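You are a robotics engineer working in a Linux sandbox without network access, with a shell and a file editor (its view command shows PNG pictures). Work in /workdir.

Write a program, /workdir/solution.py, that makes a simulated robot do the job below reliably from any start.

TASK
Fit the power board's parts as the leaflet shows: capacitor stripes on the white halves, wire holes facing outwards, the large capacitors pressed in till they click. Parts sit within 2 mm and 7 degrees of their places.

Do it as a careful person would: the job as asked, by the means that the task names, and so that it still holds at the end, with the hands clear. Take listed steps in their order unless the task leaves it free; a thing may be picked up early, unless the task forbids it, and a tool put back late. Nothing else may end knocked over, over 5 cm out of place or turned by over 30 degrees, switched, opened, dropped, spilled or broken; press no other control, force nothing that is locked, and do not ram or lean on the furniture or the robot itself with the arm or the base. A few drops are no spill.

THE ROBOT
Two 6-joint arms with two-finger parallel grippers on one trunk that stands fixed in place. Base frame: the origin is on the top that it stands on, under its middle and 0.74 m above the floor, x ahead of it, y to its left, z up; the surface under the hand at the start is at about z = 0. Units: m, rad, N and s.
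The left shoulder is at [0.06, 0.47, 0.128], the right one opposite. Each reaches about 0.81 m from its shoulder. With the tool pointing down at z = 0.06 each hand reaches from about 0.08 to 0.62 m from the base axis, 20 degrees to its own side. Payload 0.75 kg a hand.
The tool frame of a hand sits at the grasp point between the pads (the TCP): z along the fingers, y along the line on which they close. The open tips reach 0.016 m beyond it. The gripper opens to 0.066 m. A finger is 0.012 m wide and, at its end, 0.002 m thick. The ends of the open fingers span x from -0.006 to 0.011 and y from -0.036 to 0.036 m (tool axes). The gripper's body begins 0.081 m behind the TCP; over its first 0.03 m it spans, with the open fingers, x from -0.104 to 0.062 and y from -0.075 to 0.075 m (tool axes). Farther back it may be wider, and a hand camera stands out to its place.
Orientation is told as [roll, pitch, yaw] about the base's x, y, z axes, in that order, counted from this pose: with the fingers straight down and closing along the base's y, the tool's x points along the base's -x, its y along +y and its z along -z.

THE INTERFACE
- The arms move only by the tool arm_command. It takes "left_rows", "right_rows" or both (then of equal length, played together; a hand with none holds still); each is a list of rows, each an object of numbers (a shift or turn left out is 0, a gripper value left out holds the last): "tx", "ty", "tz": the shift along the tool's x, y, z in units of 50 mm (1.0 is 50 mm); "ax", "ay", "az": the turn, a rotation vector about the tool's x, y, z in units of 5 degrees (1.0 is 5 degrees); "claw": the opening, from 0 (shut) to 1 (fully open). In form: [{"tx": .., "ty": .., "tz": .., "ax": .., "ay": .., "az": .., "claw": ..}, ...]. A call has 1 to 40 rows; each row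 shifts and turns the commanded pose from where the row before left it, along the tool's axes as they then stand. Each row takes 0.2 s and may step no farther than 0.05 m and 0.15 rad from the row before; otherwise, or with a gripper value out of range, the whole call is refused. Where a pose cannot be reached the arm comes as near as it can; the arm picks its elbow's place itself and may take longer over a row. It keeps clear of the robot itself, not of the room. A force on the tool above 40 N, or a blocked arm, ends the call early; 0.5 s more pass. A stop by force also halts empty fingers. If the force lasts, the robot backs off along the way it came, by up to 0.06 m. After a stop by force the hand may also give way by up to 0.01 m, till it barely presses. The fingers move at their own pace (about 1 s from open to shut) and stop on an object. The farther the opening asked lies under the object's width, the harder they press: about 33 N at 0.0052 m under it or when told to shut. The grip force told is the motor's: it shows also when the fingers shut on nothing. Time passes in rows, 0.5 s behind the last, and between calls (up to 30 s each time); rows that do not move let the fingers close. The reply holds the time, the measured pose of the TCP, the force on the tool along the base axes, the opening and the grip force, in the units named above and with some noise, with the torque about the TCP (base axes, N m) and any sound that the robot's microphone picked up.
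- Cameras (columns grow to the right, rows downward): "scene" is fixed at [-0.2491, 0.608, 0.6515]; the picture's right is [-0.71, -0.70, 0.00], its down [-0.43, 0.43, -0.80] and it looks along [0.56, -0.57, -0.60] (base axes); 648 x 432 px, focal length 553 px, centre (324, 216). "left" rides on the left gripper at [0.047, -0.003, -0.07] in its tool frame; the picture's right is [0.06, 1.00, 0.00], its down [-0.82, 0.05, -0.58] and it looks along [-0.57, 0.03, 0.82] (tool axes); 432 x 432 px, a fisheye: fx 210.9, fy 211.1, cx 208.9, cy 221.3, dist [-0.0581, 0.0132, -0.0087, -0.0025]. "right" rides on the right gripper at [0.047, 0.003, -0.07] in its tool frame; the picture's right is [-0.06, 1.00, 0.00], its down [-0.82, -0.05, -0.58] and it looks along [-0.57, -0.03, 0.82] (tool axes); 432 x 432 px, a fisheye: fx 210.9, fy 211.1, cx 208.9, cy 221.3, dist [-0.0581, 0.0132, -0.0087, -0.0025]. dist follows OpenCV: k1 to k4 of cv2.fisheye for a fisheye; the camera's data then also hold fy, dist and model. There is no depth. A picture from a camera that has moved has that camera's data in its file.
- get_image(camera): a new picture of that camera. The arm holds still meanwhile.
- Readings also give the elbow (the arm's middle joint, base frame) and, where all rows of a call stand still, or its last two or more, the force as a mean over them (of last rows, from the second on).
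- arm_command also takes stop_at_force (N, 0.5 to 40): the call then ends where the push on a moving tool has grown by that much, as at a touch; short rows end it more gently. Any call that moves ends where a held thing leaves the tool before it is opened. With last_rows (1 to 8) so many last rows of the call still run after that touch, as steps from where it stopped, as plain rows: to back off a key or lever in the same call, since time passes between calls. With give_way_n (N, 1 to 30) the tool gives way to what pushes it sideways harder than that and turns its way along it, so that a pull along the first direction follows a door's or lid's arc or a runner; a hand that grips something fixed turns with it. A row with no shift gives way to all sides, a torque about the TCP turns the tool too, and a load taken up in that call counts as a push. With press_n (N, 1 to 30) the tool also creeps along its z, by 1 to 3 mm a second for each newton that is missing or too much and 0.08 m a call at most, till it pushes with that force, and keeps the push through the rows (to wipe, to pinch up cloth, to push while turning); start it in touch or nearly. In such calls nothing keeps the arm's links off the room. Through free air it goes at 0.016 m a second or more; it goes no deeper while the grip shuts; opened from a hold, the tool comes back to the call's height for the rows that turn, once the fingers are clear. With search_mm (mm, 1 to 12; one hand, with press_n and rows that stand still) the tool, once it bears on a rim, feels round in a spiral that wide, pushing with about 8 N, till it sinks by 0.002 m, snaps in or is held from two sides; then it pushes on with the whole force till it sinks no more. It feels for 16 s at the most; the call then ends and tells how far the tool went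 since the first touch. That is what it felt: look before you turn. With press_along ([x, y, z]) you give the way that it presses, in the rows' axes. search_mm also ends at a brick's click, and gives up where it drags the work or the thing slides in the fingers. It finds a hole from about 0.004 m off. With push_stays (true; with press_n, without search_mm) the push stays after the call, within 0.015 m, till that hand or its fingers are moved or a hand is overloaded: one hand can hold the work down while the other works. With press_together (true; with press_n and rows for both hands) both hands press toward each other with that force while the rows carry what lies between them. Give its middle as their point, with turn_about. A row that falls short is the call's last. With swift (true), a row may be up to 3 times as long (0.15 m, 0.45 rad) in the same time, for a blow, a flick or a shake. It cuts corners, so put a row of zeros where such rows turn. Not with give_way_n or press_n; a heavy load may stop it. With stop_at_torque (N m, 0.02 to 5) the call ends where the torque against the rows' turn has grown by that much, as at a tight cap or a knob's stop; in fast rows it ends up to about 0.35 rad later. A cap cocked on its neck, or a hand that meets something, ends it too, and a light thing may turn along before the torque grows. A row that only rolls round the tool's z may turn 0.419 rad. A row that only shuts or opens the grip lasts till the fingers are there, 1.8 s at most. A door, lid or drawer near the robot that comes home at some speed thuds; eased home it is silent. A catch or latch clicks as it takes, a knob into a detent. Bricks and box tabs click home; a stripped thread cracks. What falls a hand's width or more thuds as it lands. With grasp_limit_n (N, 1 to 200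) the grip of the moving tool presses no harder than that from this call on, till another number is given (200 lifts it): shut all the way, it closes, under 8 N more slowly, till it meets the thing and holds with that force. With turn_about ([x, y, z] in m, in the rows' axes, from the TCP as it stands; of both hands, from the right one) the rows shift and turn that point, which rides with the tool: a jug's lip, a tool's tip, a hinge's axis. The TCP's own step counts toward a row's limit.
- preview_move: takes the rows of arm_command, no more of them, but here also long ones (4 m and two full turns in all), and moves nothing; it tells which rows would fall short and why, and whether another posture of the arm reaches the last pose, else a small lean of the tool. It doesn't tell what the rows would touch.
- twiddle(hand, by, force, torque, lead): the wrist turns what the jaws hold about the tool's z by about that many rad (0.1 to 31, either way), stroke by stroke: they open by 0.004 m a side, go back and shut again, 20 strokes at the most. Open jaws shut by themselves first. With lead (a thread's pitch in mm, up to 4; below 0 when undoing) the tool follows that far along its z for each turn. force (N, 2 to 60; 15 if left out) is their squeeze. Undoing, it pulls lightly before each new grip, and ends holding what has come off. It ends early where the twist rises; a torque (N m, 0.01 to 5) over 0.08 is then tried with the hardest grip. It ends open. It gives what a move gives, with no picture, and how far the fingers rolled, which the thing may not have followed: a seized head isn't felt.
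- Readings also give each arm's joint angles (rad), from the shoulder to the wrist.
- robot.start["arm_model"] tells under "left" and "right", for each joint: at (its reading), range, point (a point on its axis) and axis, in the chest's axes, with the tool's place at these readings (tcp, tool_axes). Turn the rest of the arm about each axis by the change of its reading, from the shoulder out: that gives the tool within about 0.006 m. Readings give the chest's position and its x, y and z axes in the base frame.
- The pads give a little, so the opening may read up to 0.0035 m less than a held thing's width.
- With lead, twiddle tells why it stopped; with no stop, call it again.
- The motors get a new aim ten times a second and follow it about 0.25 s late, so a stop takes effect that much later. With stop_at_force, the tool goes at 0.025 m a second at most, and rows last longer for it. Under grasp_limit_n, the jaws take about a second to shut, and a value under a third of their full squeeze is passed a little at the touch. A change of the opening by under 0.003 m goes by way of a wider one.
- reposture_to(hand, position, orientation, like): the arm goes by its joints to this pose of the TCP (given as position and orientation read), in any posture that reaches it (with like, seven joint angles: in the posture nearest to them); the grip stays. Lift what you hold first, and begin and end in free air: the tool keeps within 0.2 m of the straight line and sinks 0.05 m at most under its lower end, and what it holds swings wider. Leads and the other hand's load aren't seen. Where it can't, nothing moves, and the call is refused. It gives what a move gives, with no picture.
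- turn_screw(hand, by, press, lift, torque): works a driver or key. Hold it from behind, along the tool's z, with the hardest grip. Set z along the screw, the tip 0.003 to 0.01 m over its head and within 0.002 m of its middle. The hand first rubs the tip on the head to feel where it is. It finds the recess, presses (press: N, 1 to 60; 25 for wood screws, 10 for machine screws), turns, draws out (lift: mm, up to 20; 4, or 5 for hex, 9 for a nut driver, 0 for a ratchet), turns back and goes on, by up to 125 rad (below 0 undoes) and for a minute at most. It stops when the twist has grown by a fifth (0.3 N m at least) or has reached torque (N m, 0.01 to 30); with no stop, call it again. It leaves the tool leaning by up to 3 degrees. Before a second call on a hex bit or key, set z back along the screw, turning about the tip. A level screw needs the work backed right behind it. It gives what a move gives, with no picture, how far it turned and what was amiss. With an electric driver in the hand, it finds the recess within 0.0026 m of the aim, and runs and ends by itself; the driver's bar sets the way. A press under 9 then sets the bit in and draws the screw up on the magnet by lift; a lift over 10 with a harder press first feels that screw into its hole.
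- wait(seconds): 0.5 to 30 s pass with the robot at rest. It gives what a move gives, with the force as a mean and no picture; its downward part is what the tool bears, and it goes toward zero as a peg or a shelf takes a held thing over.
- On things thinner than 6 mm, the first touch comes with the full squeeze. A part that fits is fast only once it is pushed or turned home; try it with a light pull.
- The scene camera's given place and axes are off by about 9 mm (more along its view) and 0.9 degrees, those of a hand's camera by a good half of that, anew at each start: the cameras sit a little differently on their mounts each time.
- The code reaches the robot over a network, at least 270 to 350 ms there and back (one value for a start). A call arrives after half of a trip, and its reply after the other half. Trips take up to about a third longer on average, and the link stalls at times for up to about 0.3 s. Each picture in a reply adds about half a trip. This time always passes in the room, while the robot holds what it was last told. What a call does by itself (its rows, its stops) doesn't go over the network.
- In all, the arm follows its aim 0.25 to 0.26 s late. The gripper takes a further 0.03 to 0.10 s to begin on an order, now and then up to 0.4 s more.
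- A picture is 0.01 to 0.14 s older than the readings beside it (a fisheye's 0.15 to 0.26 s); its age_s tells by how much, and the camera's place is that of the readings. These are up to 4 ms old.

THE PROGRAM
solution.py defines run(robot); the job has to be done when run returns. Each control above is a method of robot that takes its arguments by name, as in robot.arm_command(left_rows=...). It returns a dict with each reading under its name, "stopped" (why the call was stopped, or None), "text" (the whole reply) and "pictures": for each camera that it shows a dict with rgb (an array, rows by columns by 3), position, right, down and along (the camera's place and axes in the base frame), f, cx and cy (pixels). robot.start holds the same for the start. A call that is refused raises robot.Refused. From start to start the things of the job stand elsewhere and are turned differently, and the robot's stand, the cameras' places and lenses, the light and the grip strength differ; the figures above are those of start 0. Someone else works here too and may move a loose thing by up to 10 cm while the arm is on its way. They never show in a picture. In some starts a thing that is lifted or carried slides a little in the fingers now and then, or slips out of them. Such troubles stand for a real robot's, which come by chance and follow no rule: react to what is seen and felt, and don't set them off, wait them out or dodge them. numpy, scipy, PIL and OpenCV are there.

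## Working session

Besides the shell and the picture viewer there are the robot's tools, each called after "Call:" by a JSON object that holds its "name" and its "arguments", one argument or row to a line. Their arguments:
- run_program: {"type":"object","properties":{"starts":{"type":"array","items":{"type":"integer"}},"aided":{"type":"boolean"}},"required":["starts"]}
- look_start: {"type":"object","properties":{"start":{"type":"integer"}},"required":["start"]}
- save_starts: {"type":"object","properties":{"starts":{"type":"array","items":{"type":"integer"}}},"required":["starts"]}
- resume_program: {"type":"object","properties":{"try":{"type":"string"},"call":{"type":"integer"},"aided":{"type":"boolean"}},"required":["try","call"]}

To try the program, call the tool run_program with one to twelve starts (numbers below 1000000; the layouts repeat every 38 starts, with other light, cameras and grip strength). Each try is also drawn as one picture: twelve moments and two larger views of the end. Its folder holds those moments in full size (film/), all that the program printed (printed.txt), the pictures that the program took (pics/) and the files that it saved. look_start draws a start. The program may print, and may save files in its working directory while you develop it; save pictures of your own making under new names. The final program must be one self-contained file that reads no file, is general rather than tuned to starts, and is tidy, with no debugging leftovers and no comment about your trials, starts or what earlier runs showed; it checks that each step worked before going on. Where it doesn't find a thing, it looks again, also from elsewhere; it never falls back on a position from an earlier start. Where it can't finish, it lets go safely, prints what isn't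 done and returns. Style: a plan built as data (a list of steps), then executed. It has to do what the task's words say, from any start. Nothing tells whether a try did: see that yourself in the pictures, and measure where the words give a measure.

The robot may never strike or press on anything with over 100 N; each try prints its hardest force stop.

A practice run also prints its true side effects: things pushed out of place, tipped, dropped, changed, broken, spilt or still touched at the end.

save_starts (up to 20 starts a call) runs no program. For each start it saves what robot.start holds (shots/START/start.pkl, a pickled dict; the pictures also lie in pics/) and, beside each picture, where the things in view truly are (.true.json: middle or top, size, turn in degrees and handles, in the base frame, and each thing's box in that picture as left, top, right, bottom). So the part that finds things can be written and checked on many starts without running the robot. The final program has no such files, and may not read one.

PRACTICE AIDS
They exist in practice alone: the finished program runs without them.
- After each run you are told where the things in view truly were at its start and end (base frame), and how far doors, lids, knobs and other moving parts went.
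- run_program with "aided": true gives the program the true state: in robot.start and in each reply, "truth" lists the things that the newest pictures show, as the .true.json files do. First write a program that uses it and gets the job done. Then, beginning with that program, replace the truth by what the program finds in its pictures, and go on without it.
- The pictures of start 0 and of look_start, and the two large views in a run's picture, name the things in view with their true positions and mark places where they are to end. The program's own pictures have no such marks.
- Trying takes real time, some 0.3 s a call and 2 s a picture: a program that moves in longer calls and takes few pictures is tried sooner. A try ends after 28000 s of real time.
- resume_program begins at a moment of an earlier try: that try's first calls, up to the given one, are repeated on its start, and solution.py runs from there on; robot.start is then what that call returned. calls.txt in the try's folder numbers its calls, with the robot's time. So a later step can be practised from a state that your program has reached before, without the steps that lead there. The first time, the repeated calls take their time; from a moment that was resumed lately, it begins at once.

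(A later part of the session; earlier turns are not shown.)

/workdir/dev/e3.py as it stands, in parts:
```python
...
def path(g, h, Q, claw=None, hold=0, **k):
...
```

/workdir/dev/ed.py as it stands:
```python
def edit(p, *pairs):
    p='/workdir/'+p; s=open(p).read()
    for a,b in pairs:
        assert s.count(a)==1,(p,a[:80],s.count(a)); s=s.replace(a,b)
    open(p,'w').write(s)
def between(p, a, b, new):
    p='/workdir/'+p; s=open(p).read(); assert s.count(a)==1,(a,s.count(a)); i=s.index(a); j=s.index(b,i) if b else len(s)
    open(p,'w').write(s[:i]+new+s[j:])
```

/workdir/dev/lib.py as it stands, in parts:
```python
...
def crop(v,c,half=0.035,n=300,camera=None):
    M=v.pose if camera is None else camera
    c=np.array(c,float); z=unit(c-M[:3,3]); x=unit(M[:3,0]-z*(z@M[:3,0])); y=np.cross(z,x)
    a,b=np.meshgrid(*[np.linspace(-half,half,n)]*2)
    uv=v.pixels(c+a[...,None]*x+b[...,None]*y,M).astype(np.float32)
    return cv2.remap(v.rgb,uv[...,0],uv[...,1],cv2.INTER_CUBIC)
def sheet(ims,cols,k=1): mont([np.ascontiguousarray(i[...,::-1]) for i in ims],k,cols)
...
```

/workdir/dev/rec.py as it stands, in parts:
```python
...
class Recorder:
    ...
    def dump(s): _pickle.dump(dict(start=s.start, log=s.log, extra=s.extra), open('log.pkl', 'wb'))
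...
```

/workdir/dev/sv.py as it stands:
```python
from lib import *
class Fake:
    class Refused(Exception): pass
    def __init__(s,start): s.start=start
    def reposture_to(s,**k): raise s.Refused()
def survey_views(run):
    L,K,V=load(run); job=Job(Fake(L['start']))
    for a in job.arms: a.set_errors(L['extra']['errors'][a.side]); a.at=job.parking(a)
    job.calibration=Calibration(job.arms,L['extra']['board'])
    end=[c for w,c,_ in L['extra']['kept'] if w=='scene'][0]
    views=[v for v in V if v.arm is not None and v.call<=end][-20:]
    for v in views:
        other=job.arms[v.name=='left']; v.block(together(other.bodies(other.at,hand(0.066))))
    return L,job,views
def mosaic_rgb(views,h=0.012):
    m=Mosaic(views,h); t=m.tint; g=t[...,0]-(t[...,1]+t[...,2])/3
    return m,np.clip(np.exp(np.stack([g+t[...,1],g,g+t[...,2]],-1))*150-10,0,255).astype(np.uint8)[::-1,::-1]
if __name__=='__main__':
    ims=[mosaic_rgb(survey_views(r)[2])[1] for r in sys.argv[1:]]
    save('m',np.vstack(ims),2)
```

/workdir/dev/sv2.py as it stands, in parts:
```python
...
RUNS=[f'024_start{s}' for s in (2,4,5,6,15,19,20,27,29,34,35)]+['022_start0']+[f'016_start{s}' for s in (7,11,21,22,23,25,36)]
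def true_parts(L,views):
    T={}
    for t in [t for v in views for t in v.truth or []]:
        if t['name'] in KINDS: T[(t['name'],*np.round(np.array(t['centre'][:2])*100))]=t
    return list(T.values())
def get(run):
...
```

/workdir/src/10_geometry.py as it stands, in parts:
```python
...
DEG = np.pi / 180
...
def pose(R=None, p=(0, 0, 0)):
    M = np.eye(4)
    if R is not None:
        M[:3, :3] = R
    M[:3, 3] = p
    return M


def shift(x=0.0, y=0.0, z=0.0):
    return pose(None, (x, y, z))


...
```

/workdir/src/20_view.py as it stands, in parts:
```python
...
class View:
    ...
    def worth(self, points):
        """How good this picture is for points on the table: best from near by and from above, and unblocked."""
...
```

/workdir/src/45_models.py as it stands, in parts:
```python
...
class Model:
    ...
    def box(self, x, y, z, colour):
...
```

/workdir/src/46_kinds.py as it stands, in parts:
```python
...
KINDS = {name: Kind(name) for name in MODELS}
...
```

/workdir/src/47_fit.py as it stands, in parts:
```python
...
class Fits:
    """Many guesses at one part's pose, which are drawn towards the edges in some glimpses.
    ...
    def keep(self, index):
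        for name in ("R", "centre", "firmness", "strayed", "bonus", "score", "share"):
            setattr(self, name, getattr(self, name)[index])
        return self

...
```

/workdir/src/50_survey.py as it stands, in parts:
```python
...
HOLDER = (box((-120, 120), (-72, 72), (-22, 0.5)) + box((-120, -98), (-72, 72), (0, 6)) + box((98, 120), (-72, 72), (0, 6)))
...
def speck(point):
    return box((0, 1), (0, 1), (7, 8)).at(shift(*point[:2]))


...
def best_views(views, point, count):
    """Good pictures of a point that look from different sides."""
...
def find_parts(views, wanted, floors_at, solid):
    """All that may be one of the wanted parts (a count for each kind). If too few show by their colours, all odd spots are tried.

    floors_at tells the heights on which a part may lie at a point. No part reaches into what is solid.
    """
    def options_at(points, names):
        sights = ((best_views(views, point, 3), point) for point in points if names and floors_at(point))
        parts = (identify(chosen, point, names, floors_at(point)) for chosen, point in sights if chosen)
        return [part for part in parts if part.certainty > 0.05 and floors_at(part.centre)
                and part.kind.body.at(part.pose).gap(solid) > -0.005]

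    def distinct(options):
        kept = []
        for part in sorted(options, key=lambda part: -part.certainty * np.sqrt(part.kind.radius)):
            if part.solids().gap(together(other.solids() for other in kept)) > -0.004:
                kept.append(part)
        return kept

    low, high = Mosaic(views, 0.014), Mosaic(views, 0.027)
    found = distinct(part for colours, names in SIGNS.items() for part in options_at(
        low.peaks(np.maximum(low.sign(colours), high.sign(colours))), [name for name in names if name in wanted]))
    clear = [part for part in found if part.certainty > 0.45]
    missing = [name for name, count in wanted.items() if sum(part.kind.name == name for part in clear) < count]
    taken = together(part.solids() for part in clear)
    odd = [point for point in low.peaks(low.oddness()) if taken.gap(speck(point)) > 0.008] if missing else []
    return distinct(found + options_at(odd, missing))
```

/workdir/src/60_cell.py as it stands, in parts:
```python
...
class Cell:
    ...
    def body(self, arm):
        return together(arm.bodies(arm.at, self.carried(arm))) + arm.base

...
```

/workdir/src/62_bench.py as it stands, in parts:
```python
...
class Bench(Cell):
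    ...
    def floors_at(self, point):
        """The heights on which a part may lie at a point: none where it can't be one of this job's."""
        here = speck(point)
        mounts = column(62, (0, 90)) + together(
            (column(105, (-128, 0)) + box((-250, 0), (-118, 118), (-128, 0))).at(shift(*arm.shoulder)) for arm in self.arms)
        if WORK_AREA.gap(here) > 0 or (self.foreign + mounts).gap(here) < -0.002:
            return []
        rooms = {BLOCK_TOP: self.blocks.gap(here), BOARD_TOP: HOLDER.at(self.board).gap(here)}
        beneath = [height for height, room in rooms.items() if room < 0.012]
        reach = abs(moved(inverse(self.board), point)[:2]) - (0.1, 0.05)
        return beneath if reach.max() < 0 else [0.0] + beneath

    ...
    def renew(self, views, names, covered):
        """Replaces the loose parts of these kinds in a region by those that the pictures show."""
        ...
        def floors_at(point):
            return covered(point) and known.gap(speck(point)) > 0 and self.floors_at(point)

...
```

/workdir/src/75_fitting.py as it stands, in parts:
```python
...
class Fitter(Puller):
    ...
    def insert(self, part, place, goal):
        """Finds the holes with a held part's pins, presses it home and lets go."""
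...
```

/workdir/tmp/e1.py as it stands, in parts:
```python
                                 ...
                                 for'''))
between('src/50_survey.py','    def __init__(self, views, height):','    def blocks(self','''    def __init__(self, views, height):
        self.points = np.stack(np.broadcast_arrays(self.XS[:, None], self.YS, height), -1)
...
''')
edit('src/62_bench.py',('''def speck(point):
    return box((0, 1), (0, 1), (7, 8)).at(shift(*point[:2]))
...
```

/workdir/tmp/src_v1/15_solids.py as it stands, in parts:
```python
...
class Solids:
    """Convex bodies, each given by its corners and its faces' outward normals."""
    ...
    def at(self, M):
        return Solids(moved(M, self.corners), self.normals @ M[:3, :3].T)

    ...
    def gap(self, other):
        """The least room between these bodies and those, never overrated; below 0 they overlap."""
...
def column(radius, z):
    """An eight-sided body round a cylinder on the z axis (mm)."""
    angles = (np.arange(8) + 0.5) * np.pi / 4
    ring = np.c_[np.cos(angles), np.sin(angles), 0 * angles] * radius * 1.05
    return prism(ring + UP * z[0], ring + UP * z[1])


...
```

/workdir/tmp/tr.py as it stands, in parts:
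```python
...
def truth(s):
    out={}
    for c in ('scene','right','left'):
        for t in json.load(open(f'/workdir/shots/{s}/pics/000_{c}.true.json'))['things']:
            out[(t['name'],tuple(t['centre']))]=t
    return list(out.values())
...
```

```bash
cd /workdir; cat tmp/a0.txt tmp/a1.txt; ps aux | grep sv2 | head
```

```text
024_start2 14 blocks 2 ['screw terminal  0.38', 'small capacitor  0.08'] extra [('heat s', 171.0, 487.0, 0.39), ('power ', 195.0, 490.0, 0.2), ('power ', 234.0, 552.0, 0.18), ('large ', 238.0, -256.0, 0.1), ('small ', 219.0, 268.0, 0.08), ('power ', 209.0, -201.0, 0.08)] cpu 115
024_start5 14 blocks 2 ['small capacitor  0.26'] extra [('heat s', 163.0, 468.0, 0.39), ('power ', 139.0, 559.0, 0.22), ('large ', 416.0, -276.0, 0.18), ('power ', 248.0, -252.0, 0.16), ('large ', 385.0, 145.0, 0.07), ('power ', 212.0, 270.0, 0.07)] cpu 88
024_start15 14 blocks 2 [] extra [('heat s', 166.0, 468.0, 0.2), ('heat s', 380.0, 151.0, 0.16), ('large ', 403.0, -170.0, 0.08), ('small ', 217.0, -197.0, 0.09)] cpu 77
024_start20 14 blocks 2 [] extra [('large ', 553.0, -239.0, 0.33), ('heat s', 165.0, 474.0, 0.32), ('heat s', 567.0, -159.0, 0.27), ('large ', 228.0, -385.0, 0.26), ('heat s', 312.0, -344.0, 0.26), ('large ', 641.0, -234.0, 0.26), ('heat s', 198.0, -338.0, 0.23), ('power ', 118.0, -116.0, 0.24), ('large ', 201.0, -384.0, 0.2), ('large ', 262.0, -345.0, 0.15), ('power ', 170.0, 364.0, 0.17), ('power ', 182.0, 482.0, 0.16), ('large ', 363.0, 241.0, 0.13), ('heat s', 170.0, -155.0, 0.09), ('heat s', 307.0, 248.0, 0.06)] cpu 135
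024_start29 14 blocks 2 ['screw terminal  0.36'] extra [('heat s', 170.0, 493.0, 0.38), ('large ', 266.0, -429.0, 0.29), ('power ', 211.0, -154.0, 0.1), ('heat s', 297.0, -194.0, 0.09)] cpu 87
024_start35 14 blocks 2 ['screw terminal  0.34'] extra [('large ', 540.0, -198.0, 0.26), ('heat s', 263.0, -436.0, 0.23), ('heat s', 170.0, 468.0, 0.23), ('large ', 247.0, -396.0, 0.18), ('large ', 312.0, -103.0, 0.17), ('heat s', 341.0, -220.0, 0.14), ('heat s', 369.0, -392.0, 0.14), ('heat s', 216.0, -225.0, 0.11), ('power ', 158.0, -188.0, 0.12), ('heat s', 275.0, -219.0, 0.1), ('heat s', 287.0, 199.0, 0.09), ('heat s', 232.0, 199.0, 0.09), ('power ', 211.0, 287.0, 0.09), ('power ', 201.0, 325.0, 0.09), ('large ', 459.0, 154.0, 0.07)] cpu 212
016_start7 14 blocks 2 [] extra [('large ', 160.0, 483.0, 0.25), ('large ', 580.0, -209.0, 0.24), ('large ', 34.0, -51.0, 0.23), ('power ', 232.0, 257.0, 0.13), ('power ', 217.0, -230.0, 0.11), ('large ', 21.0, -212.0, 0.07), ('large ', 199.0, -203.0, 0.07)] cpu 88
016_start21 14 blocks 2 ['power relay  0.30', 'MISSED large capacitor [0.298, 0.067, 0.02]'] extra [('large ', 409.0, 537.0, 0.28), ('large ', 162.0, 491.0, 0.26), ('large ', 563.0, 535.0, 0.16), ('heat s', 36.0, -62.0, 0.16), ('large ', 198.0, 513.0, 0.16), ('large ', 511.0, 563.0, 0.14), ('large ', 24.0, -194.0, 0.13), ('large ', 577.0, 512.0, 0.1), ('power ', 215.0, -272.0, 0.08)] cpu 87
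016_start23 14 blocks 2 [] extra [('heat s', 273.0, -149.0, 0.29), ('large ', 575.0, -228.0, 0.27), ('large ', 30.0, -54.0, 0.26), ('heat s', 457.0, 317.0, 0.12), ('large ', 463.0, 224.0, 0.09), ('heat s', 307.0, 152.0, 0.08)] cpu 82
016_start36 14 blocks 2 [] extra [('heat s', 202.0, -332.0, 0.44), ('heat s', 200.0, 525.0, 0.33), ('large ', 339.0, -330.0, 0.3), ('heat s', 165.0, 481.0, 0.28), ('large ', 158.0, 196.0, 0.18), ('small ', 134.0, -299.0, 0.18), ('large ', -2.0, -79.0, 0.13), ('large ', 146.0, 280.0, 0.08)] cpu 86
024_start4 14 blocks 2 [] extra [('power ', 174.0, 560.0, 0.28), ('power ', 289.0, 560.0, 0.27), ('heat s', 287.0, -274.0, 0.17), ('power ', 236.0, -220.0, 0.18), ('power ', 219.0, 268.0, 0.15)] cpu 88
024_start6 14 blocks 2 ['small capacitor  0.18', 'power relay  0.34', 'large capacitor  0.34'] extra [('heat s', 172.0, 483.0, 0.45), ('heat s', 579.0, 525.0, 0.41), ('heat s', 139.0, 564.0, 0.33), ('heat s', 523.0, -203.0, 0.32), ('large ', 410.0, 536.0, 0.31), ('heat s', 511.0, 552.0, 0.2), ('heat s', 283.0, 525.0, 0.2), ('large ', 279.0, -328.0, 0.19), ('power ', 509.0, -409.0, 0.19), ('heat s', 246.0, 517.0, 0.16), ('large ', 233.0, -327.0, 0.16), ('heat s', 399.0, -317.0, 0.15), ('large ', 202.0, -299.0, 0.12), ('large ', 214.0, 234.0, 0.07)] cpu 141
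024_start19 14 blocks 2 ['screw terminal  0.38'] extra [('heat s', 547.0, 521.0, 0.42), ('heat s', 170.0, 468.0, 0.3), ('large ', 464.0, 536.0, 0.26), ('heat s', 395.0, 526.0, 0.25), ('heat s', 508.0, 543.0, 0.23), ('heat s', 191.0, 513.0, 0.21), ('large ', 254.0, -202.0, 0.13), ('power ', 139.0, -282.0, 0.12), ('large ', 289.0, -296.0, 0.07)] cpu 106
024_start27 14 blocks 2 ['MISSED small capacitor [0.195, -0.202, 0.011]', 'MISSED power relay [0.066, 0.353, 0.016]'] extra [('heat s', 214.0, 524.0, 0.39), ('heat s', 663.0, 317.0, 0.3), ('power ', 456.0, -407.0, 0.31), ('large ', 643.0, 263.0, 0.26), ('heat s', 541.0, -190.0, 0.25), ('heat s', 165.0, 467.0, 0.25), ('heat s', 637.0, 531.0, 0.23), ('heat s', 448.0, 548.0, 0.23), ('heat s', 500.0, 530.0, 0.19), ('large ', 256.0, -198.0, 0.13), ('large ', 142.0, 249.0, 0.13), ('heat s', 340.0, 551.0, 0.11), ('heat s', 415.0, 148.0, 0.1), ('power ', 183.0, -244.0, 0.08)] cpu 111
024_start34 14 blocks 2 [] extra [('heat s', 167.0, 468.0, 0.31), ('large ', 195.0, 63.0, 0.17), ('large ', 183.0, -328.0, 0.13), ('power ', 165.0, 188.0, 0.15)] cpu 59
022_start0 14 blocks 2 [] extra [('heat s', 577.0, 557.0, 0.39), ('heat s', 439.0, -313.0, 0.19), ('heat s', 361.0, -434.0, 0.16), ('heat s', 532.0, 212.0, 0.15), ('power ', 213.0, -200.0, 0.09)] cpu 108
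016_start11 14 blocks 2 [] extra [('heat s', 377.0, 144.0, 0.18), ('large ', 313.0, 106.0, 0.1), ('heat s', 473.0, 297.0, 0.09), ('power ', 229.0, 266.0, 0.08), ('heat s', 305.0, 130.0, 0.06)] cpu 104
016_start22 14 blocks 2 ['choke  0.39'] extra [('large ', 586.0, -203.0, 0.25), ('power ', 245.0, -237.0, 0.27), ('large ', 260.0, -282.0, 0.14), ('large ', 481.0, -254.0, 0.11), ('power ', 230.0, 273.0, 0.09), ('large ', 215.0, 303.0, 0.07)] cpu 102
016_start25 14 blocks 2 ['power relay  0.34', 'power relay  0.30', 'heat sink  0.34'] extra [('heat s', 572.0, -190.0, 0.29), ('large ', 94.0, 367.0, 0.26), ('large ', 36.0, -55.0, 0.23), ('heat s', 225.0, -284.0, 0.2), ('heat s', 278.0, 147.0, 0.15), ('large ', 484.0, -37.0, 0.13), ('heat s', 407.0, 368.0, 0.12), ('large ', 199.0, 293.0, 0.11), ('power ', 214.0, -200.0, 0.12), ('power ', 217.0, 269.0, 0.06)] cpu 126
agent     8774  0.0  0.0   4320  2628 ?        S    14:20   0:00 grep sv2
```

```bash
cd /workdir/dev; cat > sv5.py <<'EOF'
from sv2 import *
ims=[]
for run,pts in (('024_start27',[(0.066,0.353,0.016),(0.195,-0.202,0.011),(0.165,0.467,0.015),(0.214,0.524,0.015)]),('016_start21',[(0.298,0.067,0.02)]),('024_start6',[(0.579,0.525,0.015),(0.523,-0.203,0.015)])):
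    L,job,views=get(run)
    for p in pts:
        p=np.array(p); ch=best_views(views,p,3); print(run,p,job.floors_at(p),len(ch),[round(float(v.worth(p[None])[0]),1) for v in ch])
        ims+=[gam(crop(v,p,0.05,200)) for v in ch]+[np.zeros((200,200,3),np.uint8)]*(3-len(ch))
sheet(ims,6)
P=np.array([t['centre'] for s in range(38) for t in truth(s) if t['name'] in KINDS]); print(P.min(0),P.max(0),np.percentile(P,[1,5,95,99],axis=0))
print(np.sort(np.hypot(P[:,0]-0.06,abs(P[:,1])-0.47))[:8])
EOF
python sv5.py
```

```text
024_start27 [0.066 0.353 0.016] [0.0] 3 [10.2, 5.2, 3.9]
024_start27 [ 0.195 -0.202  0.011] [0.0, 0.022] 3 [17.8, 9.3, 6.9]
024_start27 [0.165 0.467 0.015] [0.0] 2 [2.5, 1.1]
024_start27 [0.214 0.524 0.015] [0.0] 1 [3.1]
016_start21 [0.298 0.067 0.02 ] [0.0] 3 [16.8, 3.8, 2.5]
024_start6 [0.579 0.525 0.015] [0.0] 1 [3.8]
024_start6 [ 0.523 -0.203  0.015] [0.0] 1 [15.0]
[-0.025 -0.33   0.006] [0.618 0.541 0.03 ] [[ 0.026 -0.294  0.006]
 [ 0.076 -0.218  0.006]
 [ 0.488  0.42   0.022]
 [ 0.531  0.487  0.03 ]]
[0.117 0.127 0.127 0.129 0.135 0.139 0.14  0.142]
```

View /workdir/tmp/m.png

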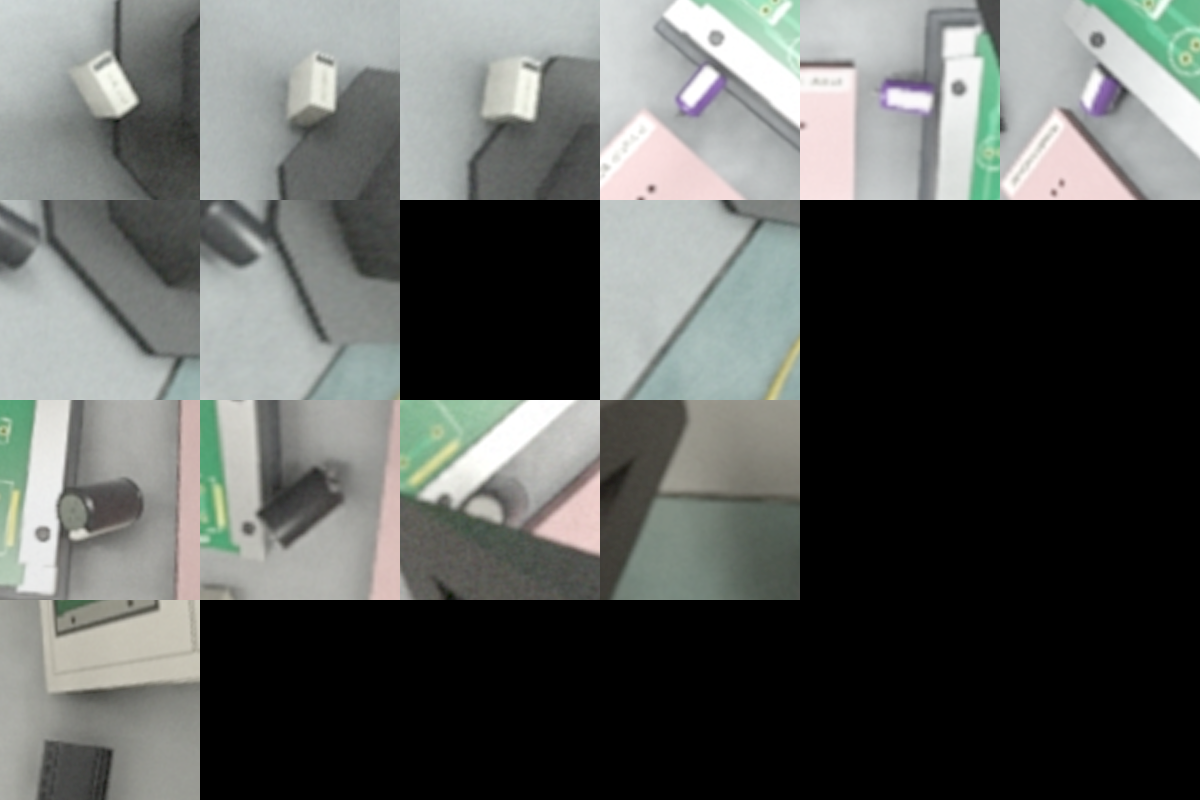

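```bash
cd /workdir; cat > tmp/e2.py <<'EOF'
import sys; sys.path.insert(0,'/workdir/dev')
from ed import *
edit('src/62_bench.py',('column(105, (-128, 0)) + box((-250, 0), (-118, 118), (-128, 0))','column(110, (-128, 0)) + box((-250, 0), (-106, 106), (-128, 0))'))
edit('src/50_survey.py',('''
                and part.kind.body.at(part.pose).gap(solid) > -0.005]''','''
                and column(4, (-1, 1)).at(shift(*part.centre)).gap(solid) > 0]'''),('part.certainty > 0.45','part.certainty > 0.3'))
EOF
python tmp/e2.py; cd dev; cat > sv6.py <<'EOF'
from sv2 import *
import sv2, lib
G=lib.find_parts.__globals__
rec=[]
_rank=Fits.rank
hist=[]
def rank(self,reach,count):
    r=_rank(self,reach,count)
    if reach==1: hist.append((self.kind.name,float(self.score[0]),float(self.share[0])))
    return r
Fits.rank=rank
_id=G['identify']
def ident(views,point,names,floors,blockers=Solids()):
    hist.clear(); t=time.process_time(); p=_id(views,point,names,floors,blockers)
    rec.append(dict(run=run,point=point,kind=p.kind.name,centre=p.centre,tilt=np.arccos(np.clip(p.pose[2,2],-1,1))/DEG,odds=p.odds,hist=list(hist),worth=[float(v.worth(point[None])[0]) for v in views],cpu=time.process_time()-t,part=id(p))); keep.append(p); return p
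G['identify']=ident; keep=[]; out={}
for run in RUNS[int(sys.argv[1])::2]:
    L,job,views=get(run); holder=HOLDER.at(job.board); t0=time.process_time()
    job.renew(views,list(KINDS),lambda p: holder.gap(speck(p))>-0.002)
    out[run]=(true_parts(L,views),[id(p) for p in job.parts],time.process_time()-t0)
    pickle.dump((rec,out),open(f'/workdir/tmp/cand{sys.argv[1]}.pkl','wb'))
EOF
(python sv6.py 0 > ../tmp/a0.txt 2>&1 & python sv6.py 1 > ../tmp/a1.txt 2>&1 &) ; sleep 1; python k2.py 024_start19 right 484 545 | head -80; grep -n "peck\|insert\|bear" ../runs/024_start19/trace.txt | head -50
```

```text
    pic left 231
    pic left 251
17: 288  insert tilt 0
20: 305   peck aim [ 0. -0.] hover [ 0.1 -0.2  0. ] [0.6 0.  3.5] end [0.6 0.6 0.1] [-0.5  0.8 -5.1] F3
21: 306   bear 7 [0.5 0.5 0.1] [-0.4  0.5  0.5] F10
42: 458  insert tilt 16
45: 484   bear 9 [ 0.3  0.6 -0.6] [-1.6 -0.3 -2.5] F10
46: 484   peck aim [0. 0.] hover [-0.1  0.2  0.1] [-0.5 -0.2  2.4] end [ 0.3  0.6 -0.6] [-1.6 -0.3 -2.5] F10
47: 492   bear 9 [ 0.2  0.2 -0.2] [1.2 1.  1. ] F15
48: 492   peck aim [0.3 0. ] hover [-0.1 -0.5  0.1] [1.5 0.9 9.1] end [ 0.2  0.2 -0.2] [1.2 1.  1. ] F15
49: 499   bear 9 [ 0.7  0.7 -0.2] [ 0.2 -0.3  1. ] F12
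50: 499   peck aim [0. 0.] hover [ 0.4 -0.1  0.3] [0.1 0.6 8. ] end [ 0.7  0.7 -0.2] [ 0.2 -0.3  1. ] F12
53: 509   bear 9 [ 0.5 -0.  -0.2] [2.  0.9 0.6] F15
54: 509   peck aim [-0.3  0.5] hover [ 0.5 -0.3  0.2] [1.  1.8 7.9] end [ 0.5 -0.  -0.2] [2.  0.9 0.6] F15
55: 516   bear 9 [ 0.6  0.2 -0. ] [-0.5  2.6  0.7] F15
56: 516   peck aim [-0.3  0.5] hover [0.2 0.2 0.3] [-1.5  2.2  2.9] end [ 0.6  0.2 -0. ] [-0.5  2.6  0.7] F15
57: 524   bear 9 [0.3 0.4 0. ] [0.7 1.6 0.7] F15
58: 524   peck aim [-0.3  0.5] hover [ 0.2 -0.2  0.2] [1.  1.7 8.5] end [0.3 0.4 0. ] [0.7 1.6 0.7] F15
61: 533   bear 9 [ 0.5  0.1 -0.6] [1.  0.5 0.7] F14
62: 533   peck aim [-0.5  0.3] hover [ 0.2 -0.4 -0.4] [1.  0.6 3.9] end [ 0.5  0.1 -0.6] [1.  0.5 0.7] F14
63: 538   bear 9 [ 0.   0.2 -0.4] [ 0.6 -0.3  0.6] F16
64: 538   peck aim [-0.5  0.3] hover [-0.4 -0.  -0.1] [-0.2  0.4  2.7] end [ 0.   0.2 -0.4] [ 0.6 -0.3  0.6] F16
66: 543   bear 9 [ 0.1  0.8 -0.8] [-1.4 -0.2 -4.8] F8
67: 543   peck aim [-0.7  0.5] hover [ 0.1 -0.1 -0.1] [0.4 0.7 5.6] end [ 0.1  0.8 -0.8] [-1.4 -0.2 -4.8] F8
68: 545   bear 10 [ 0.6  0.9 -1. ] [-1.3 -0.2  0.8] F16
```

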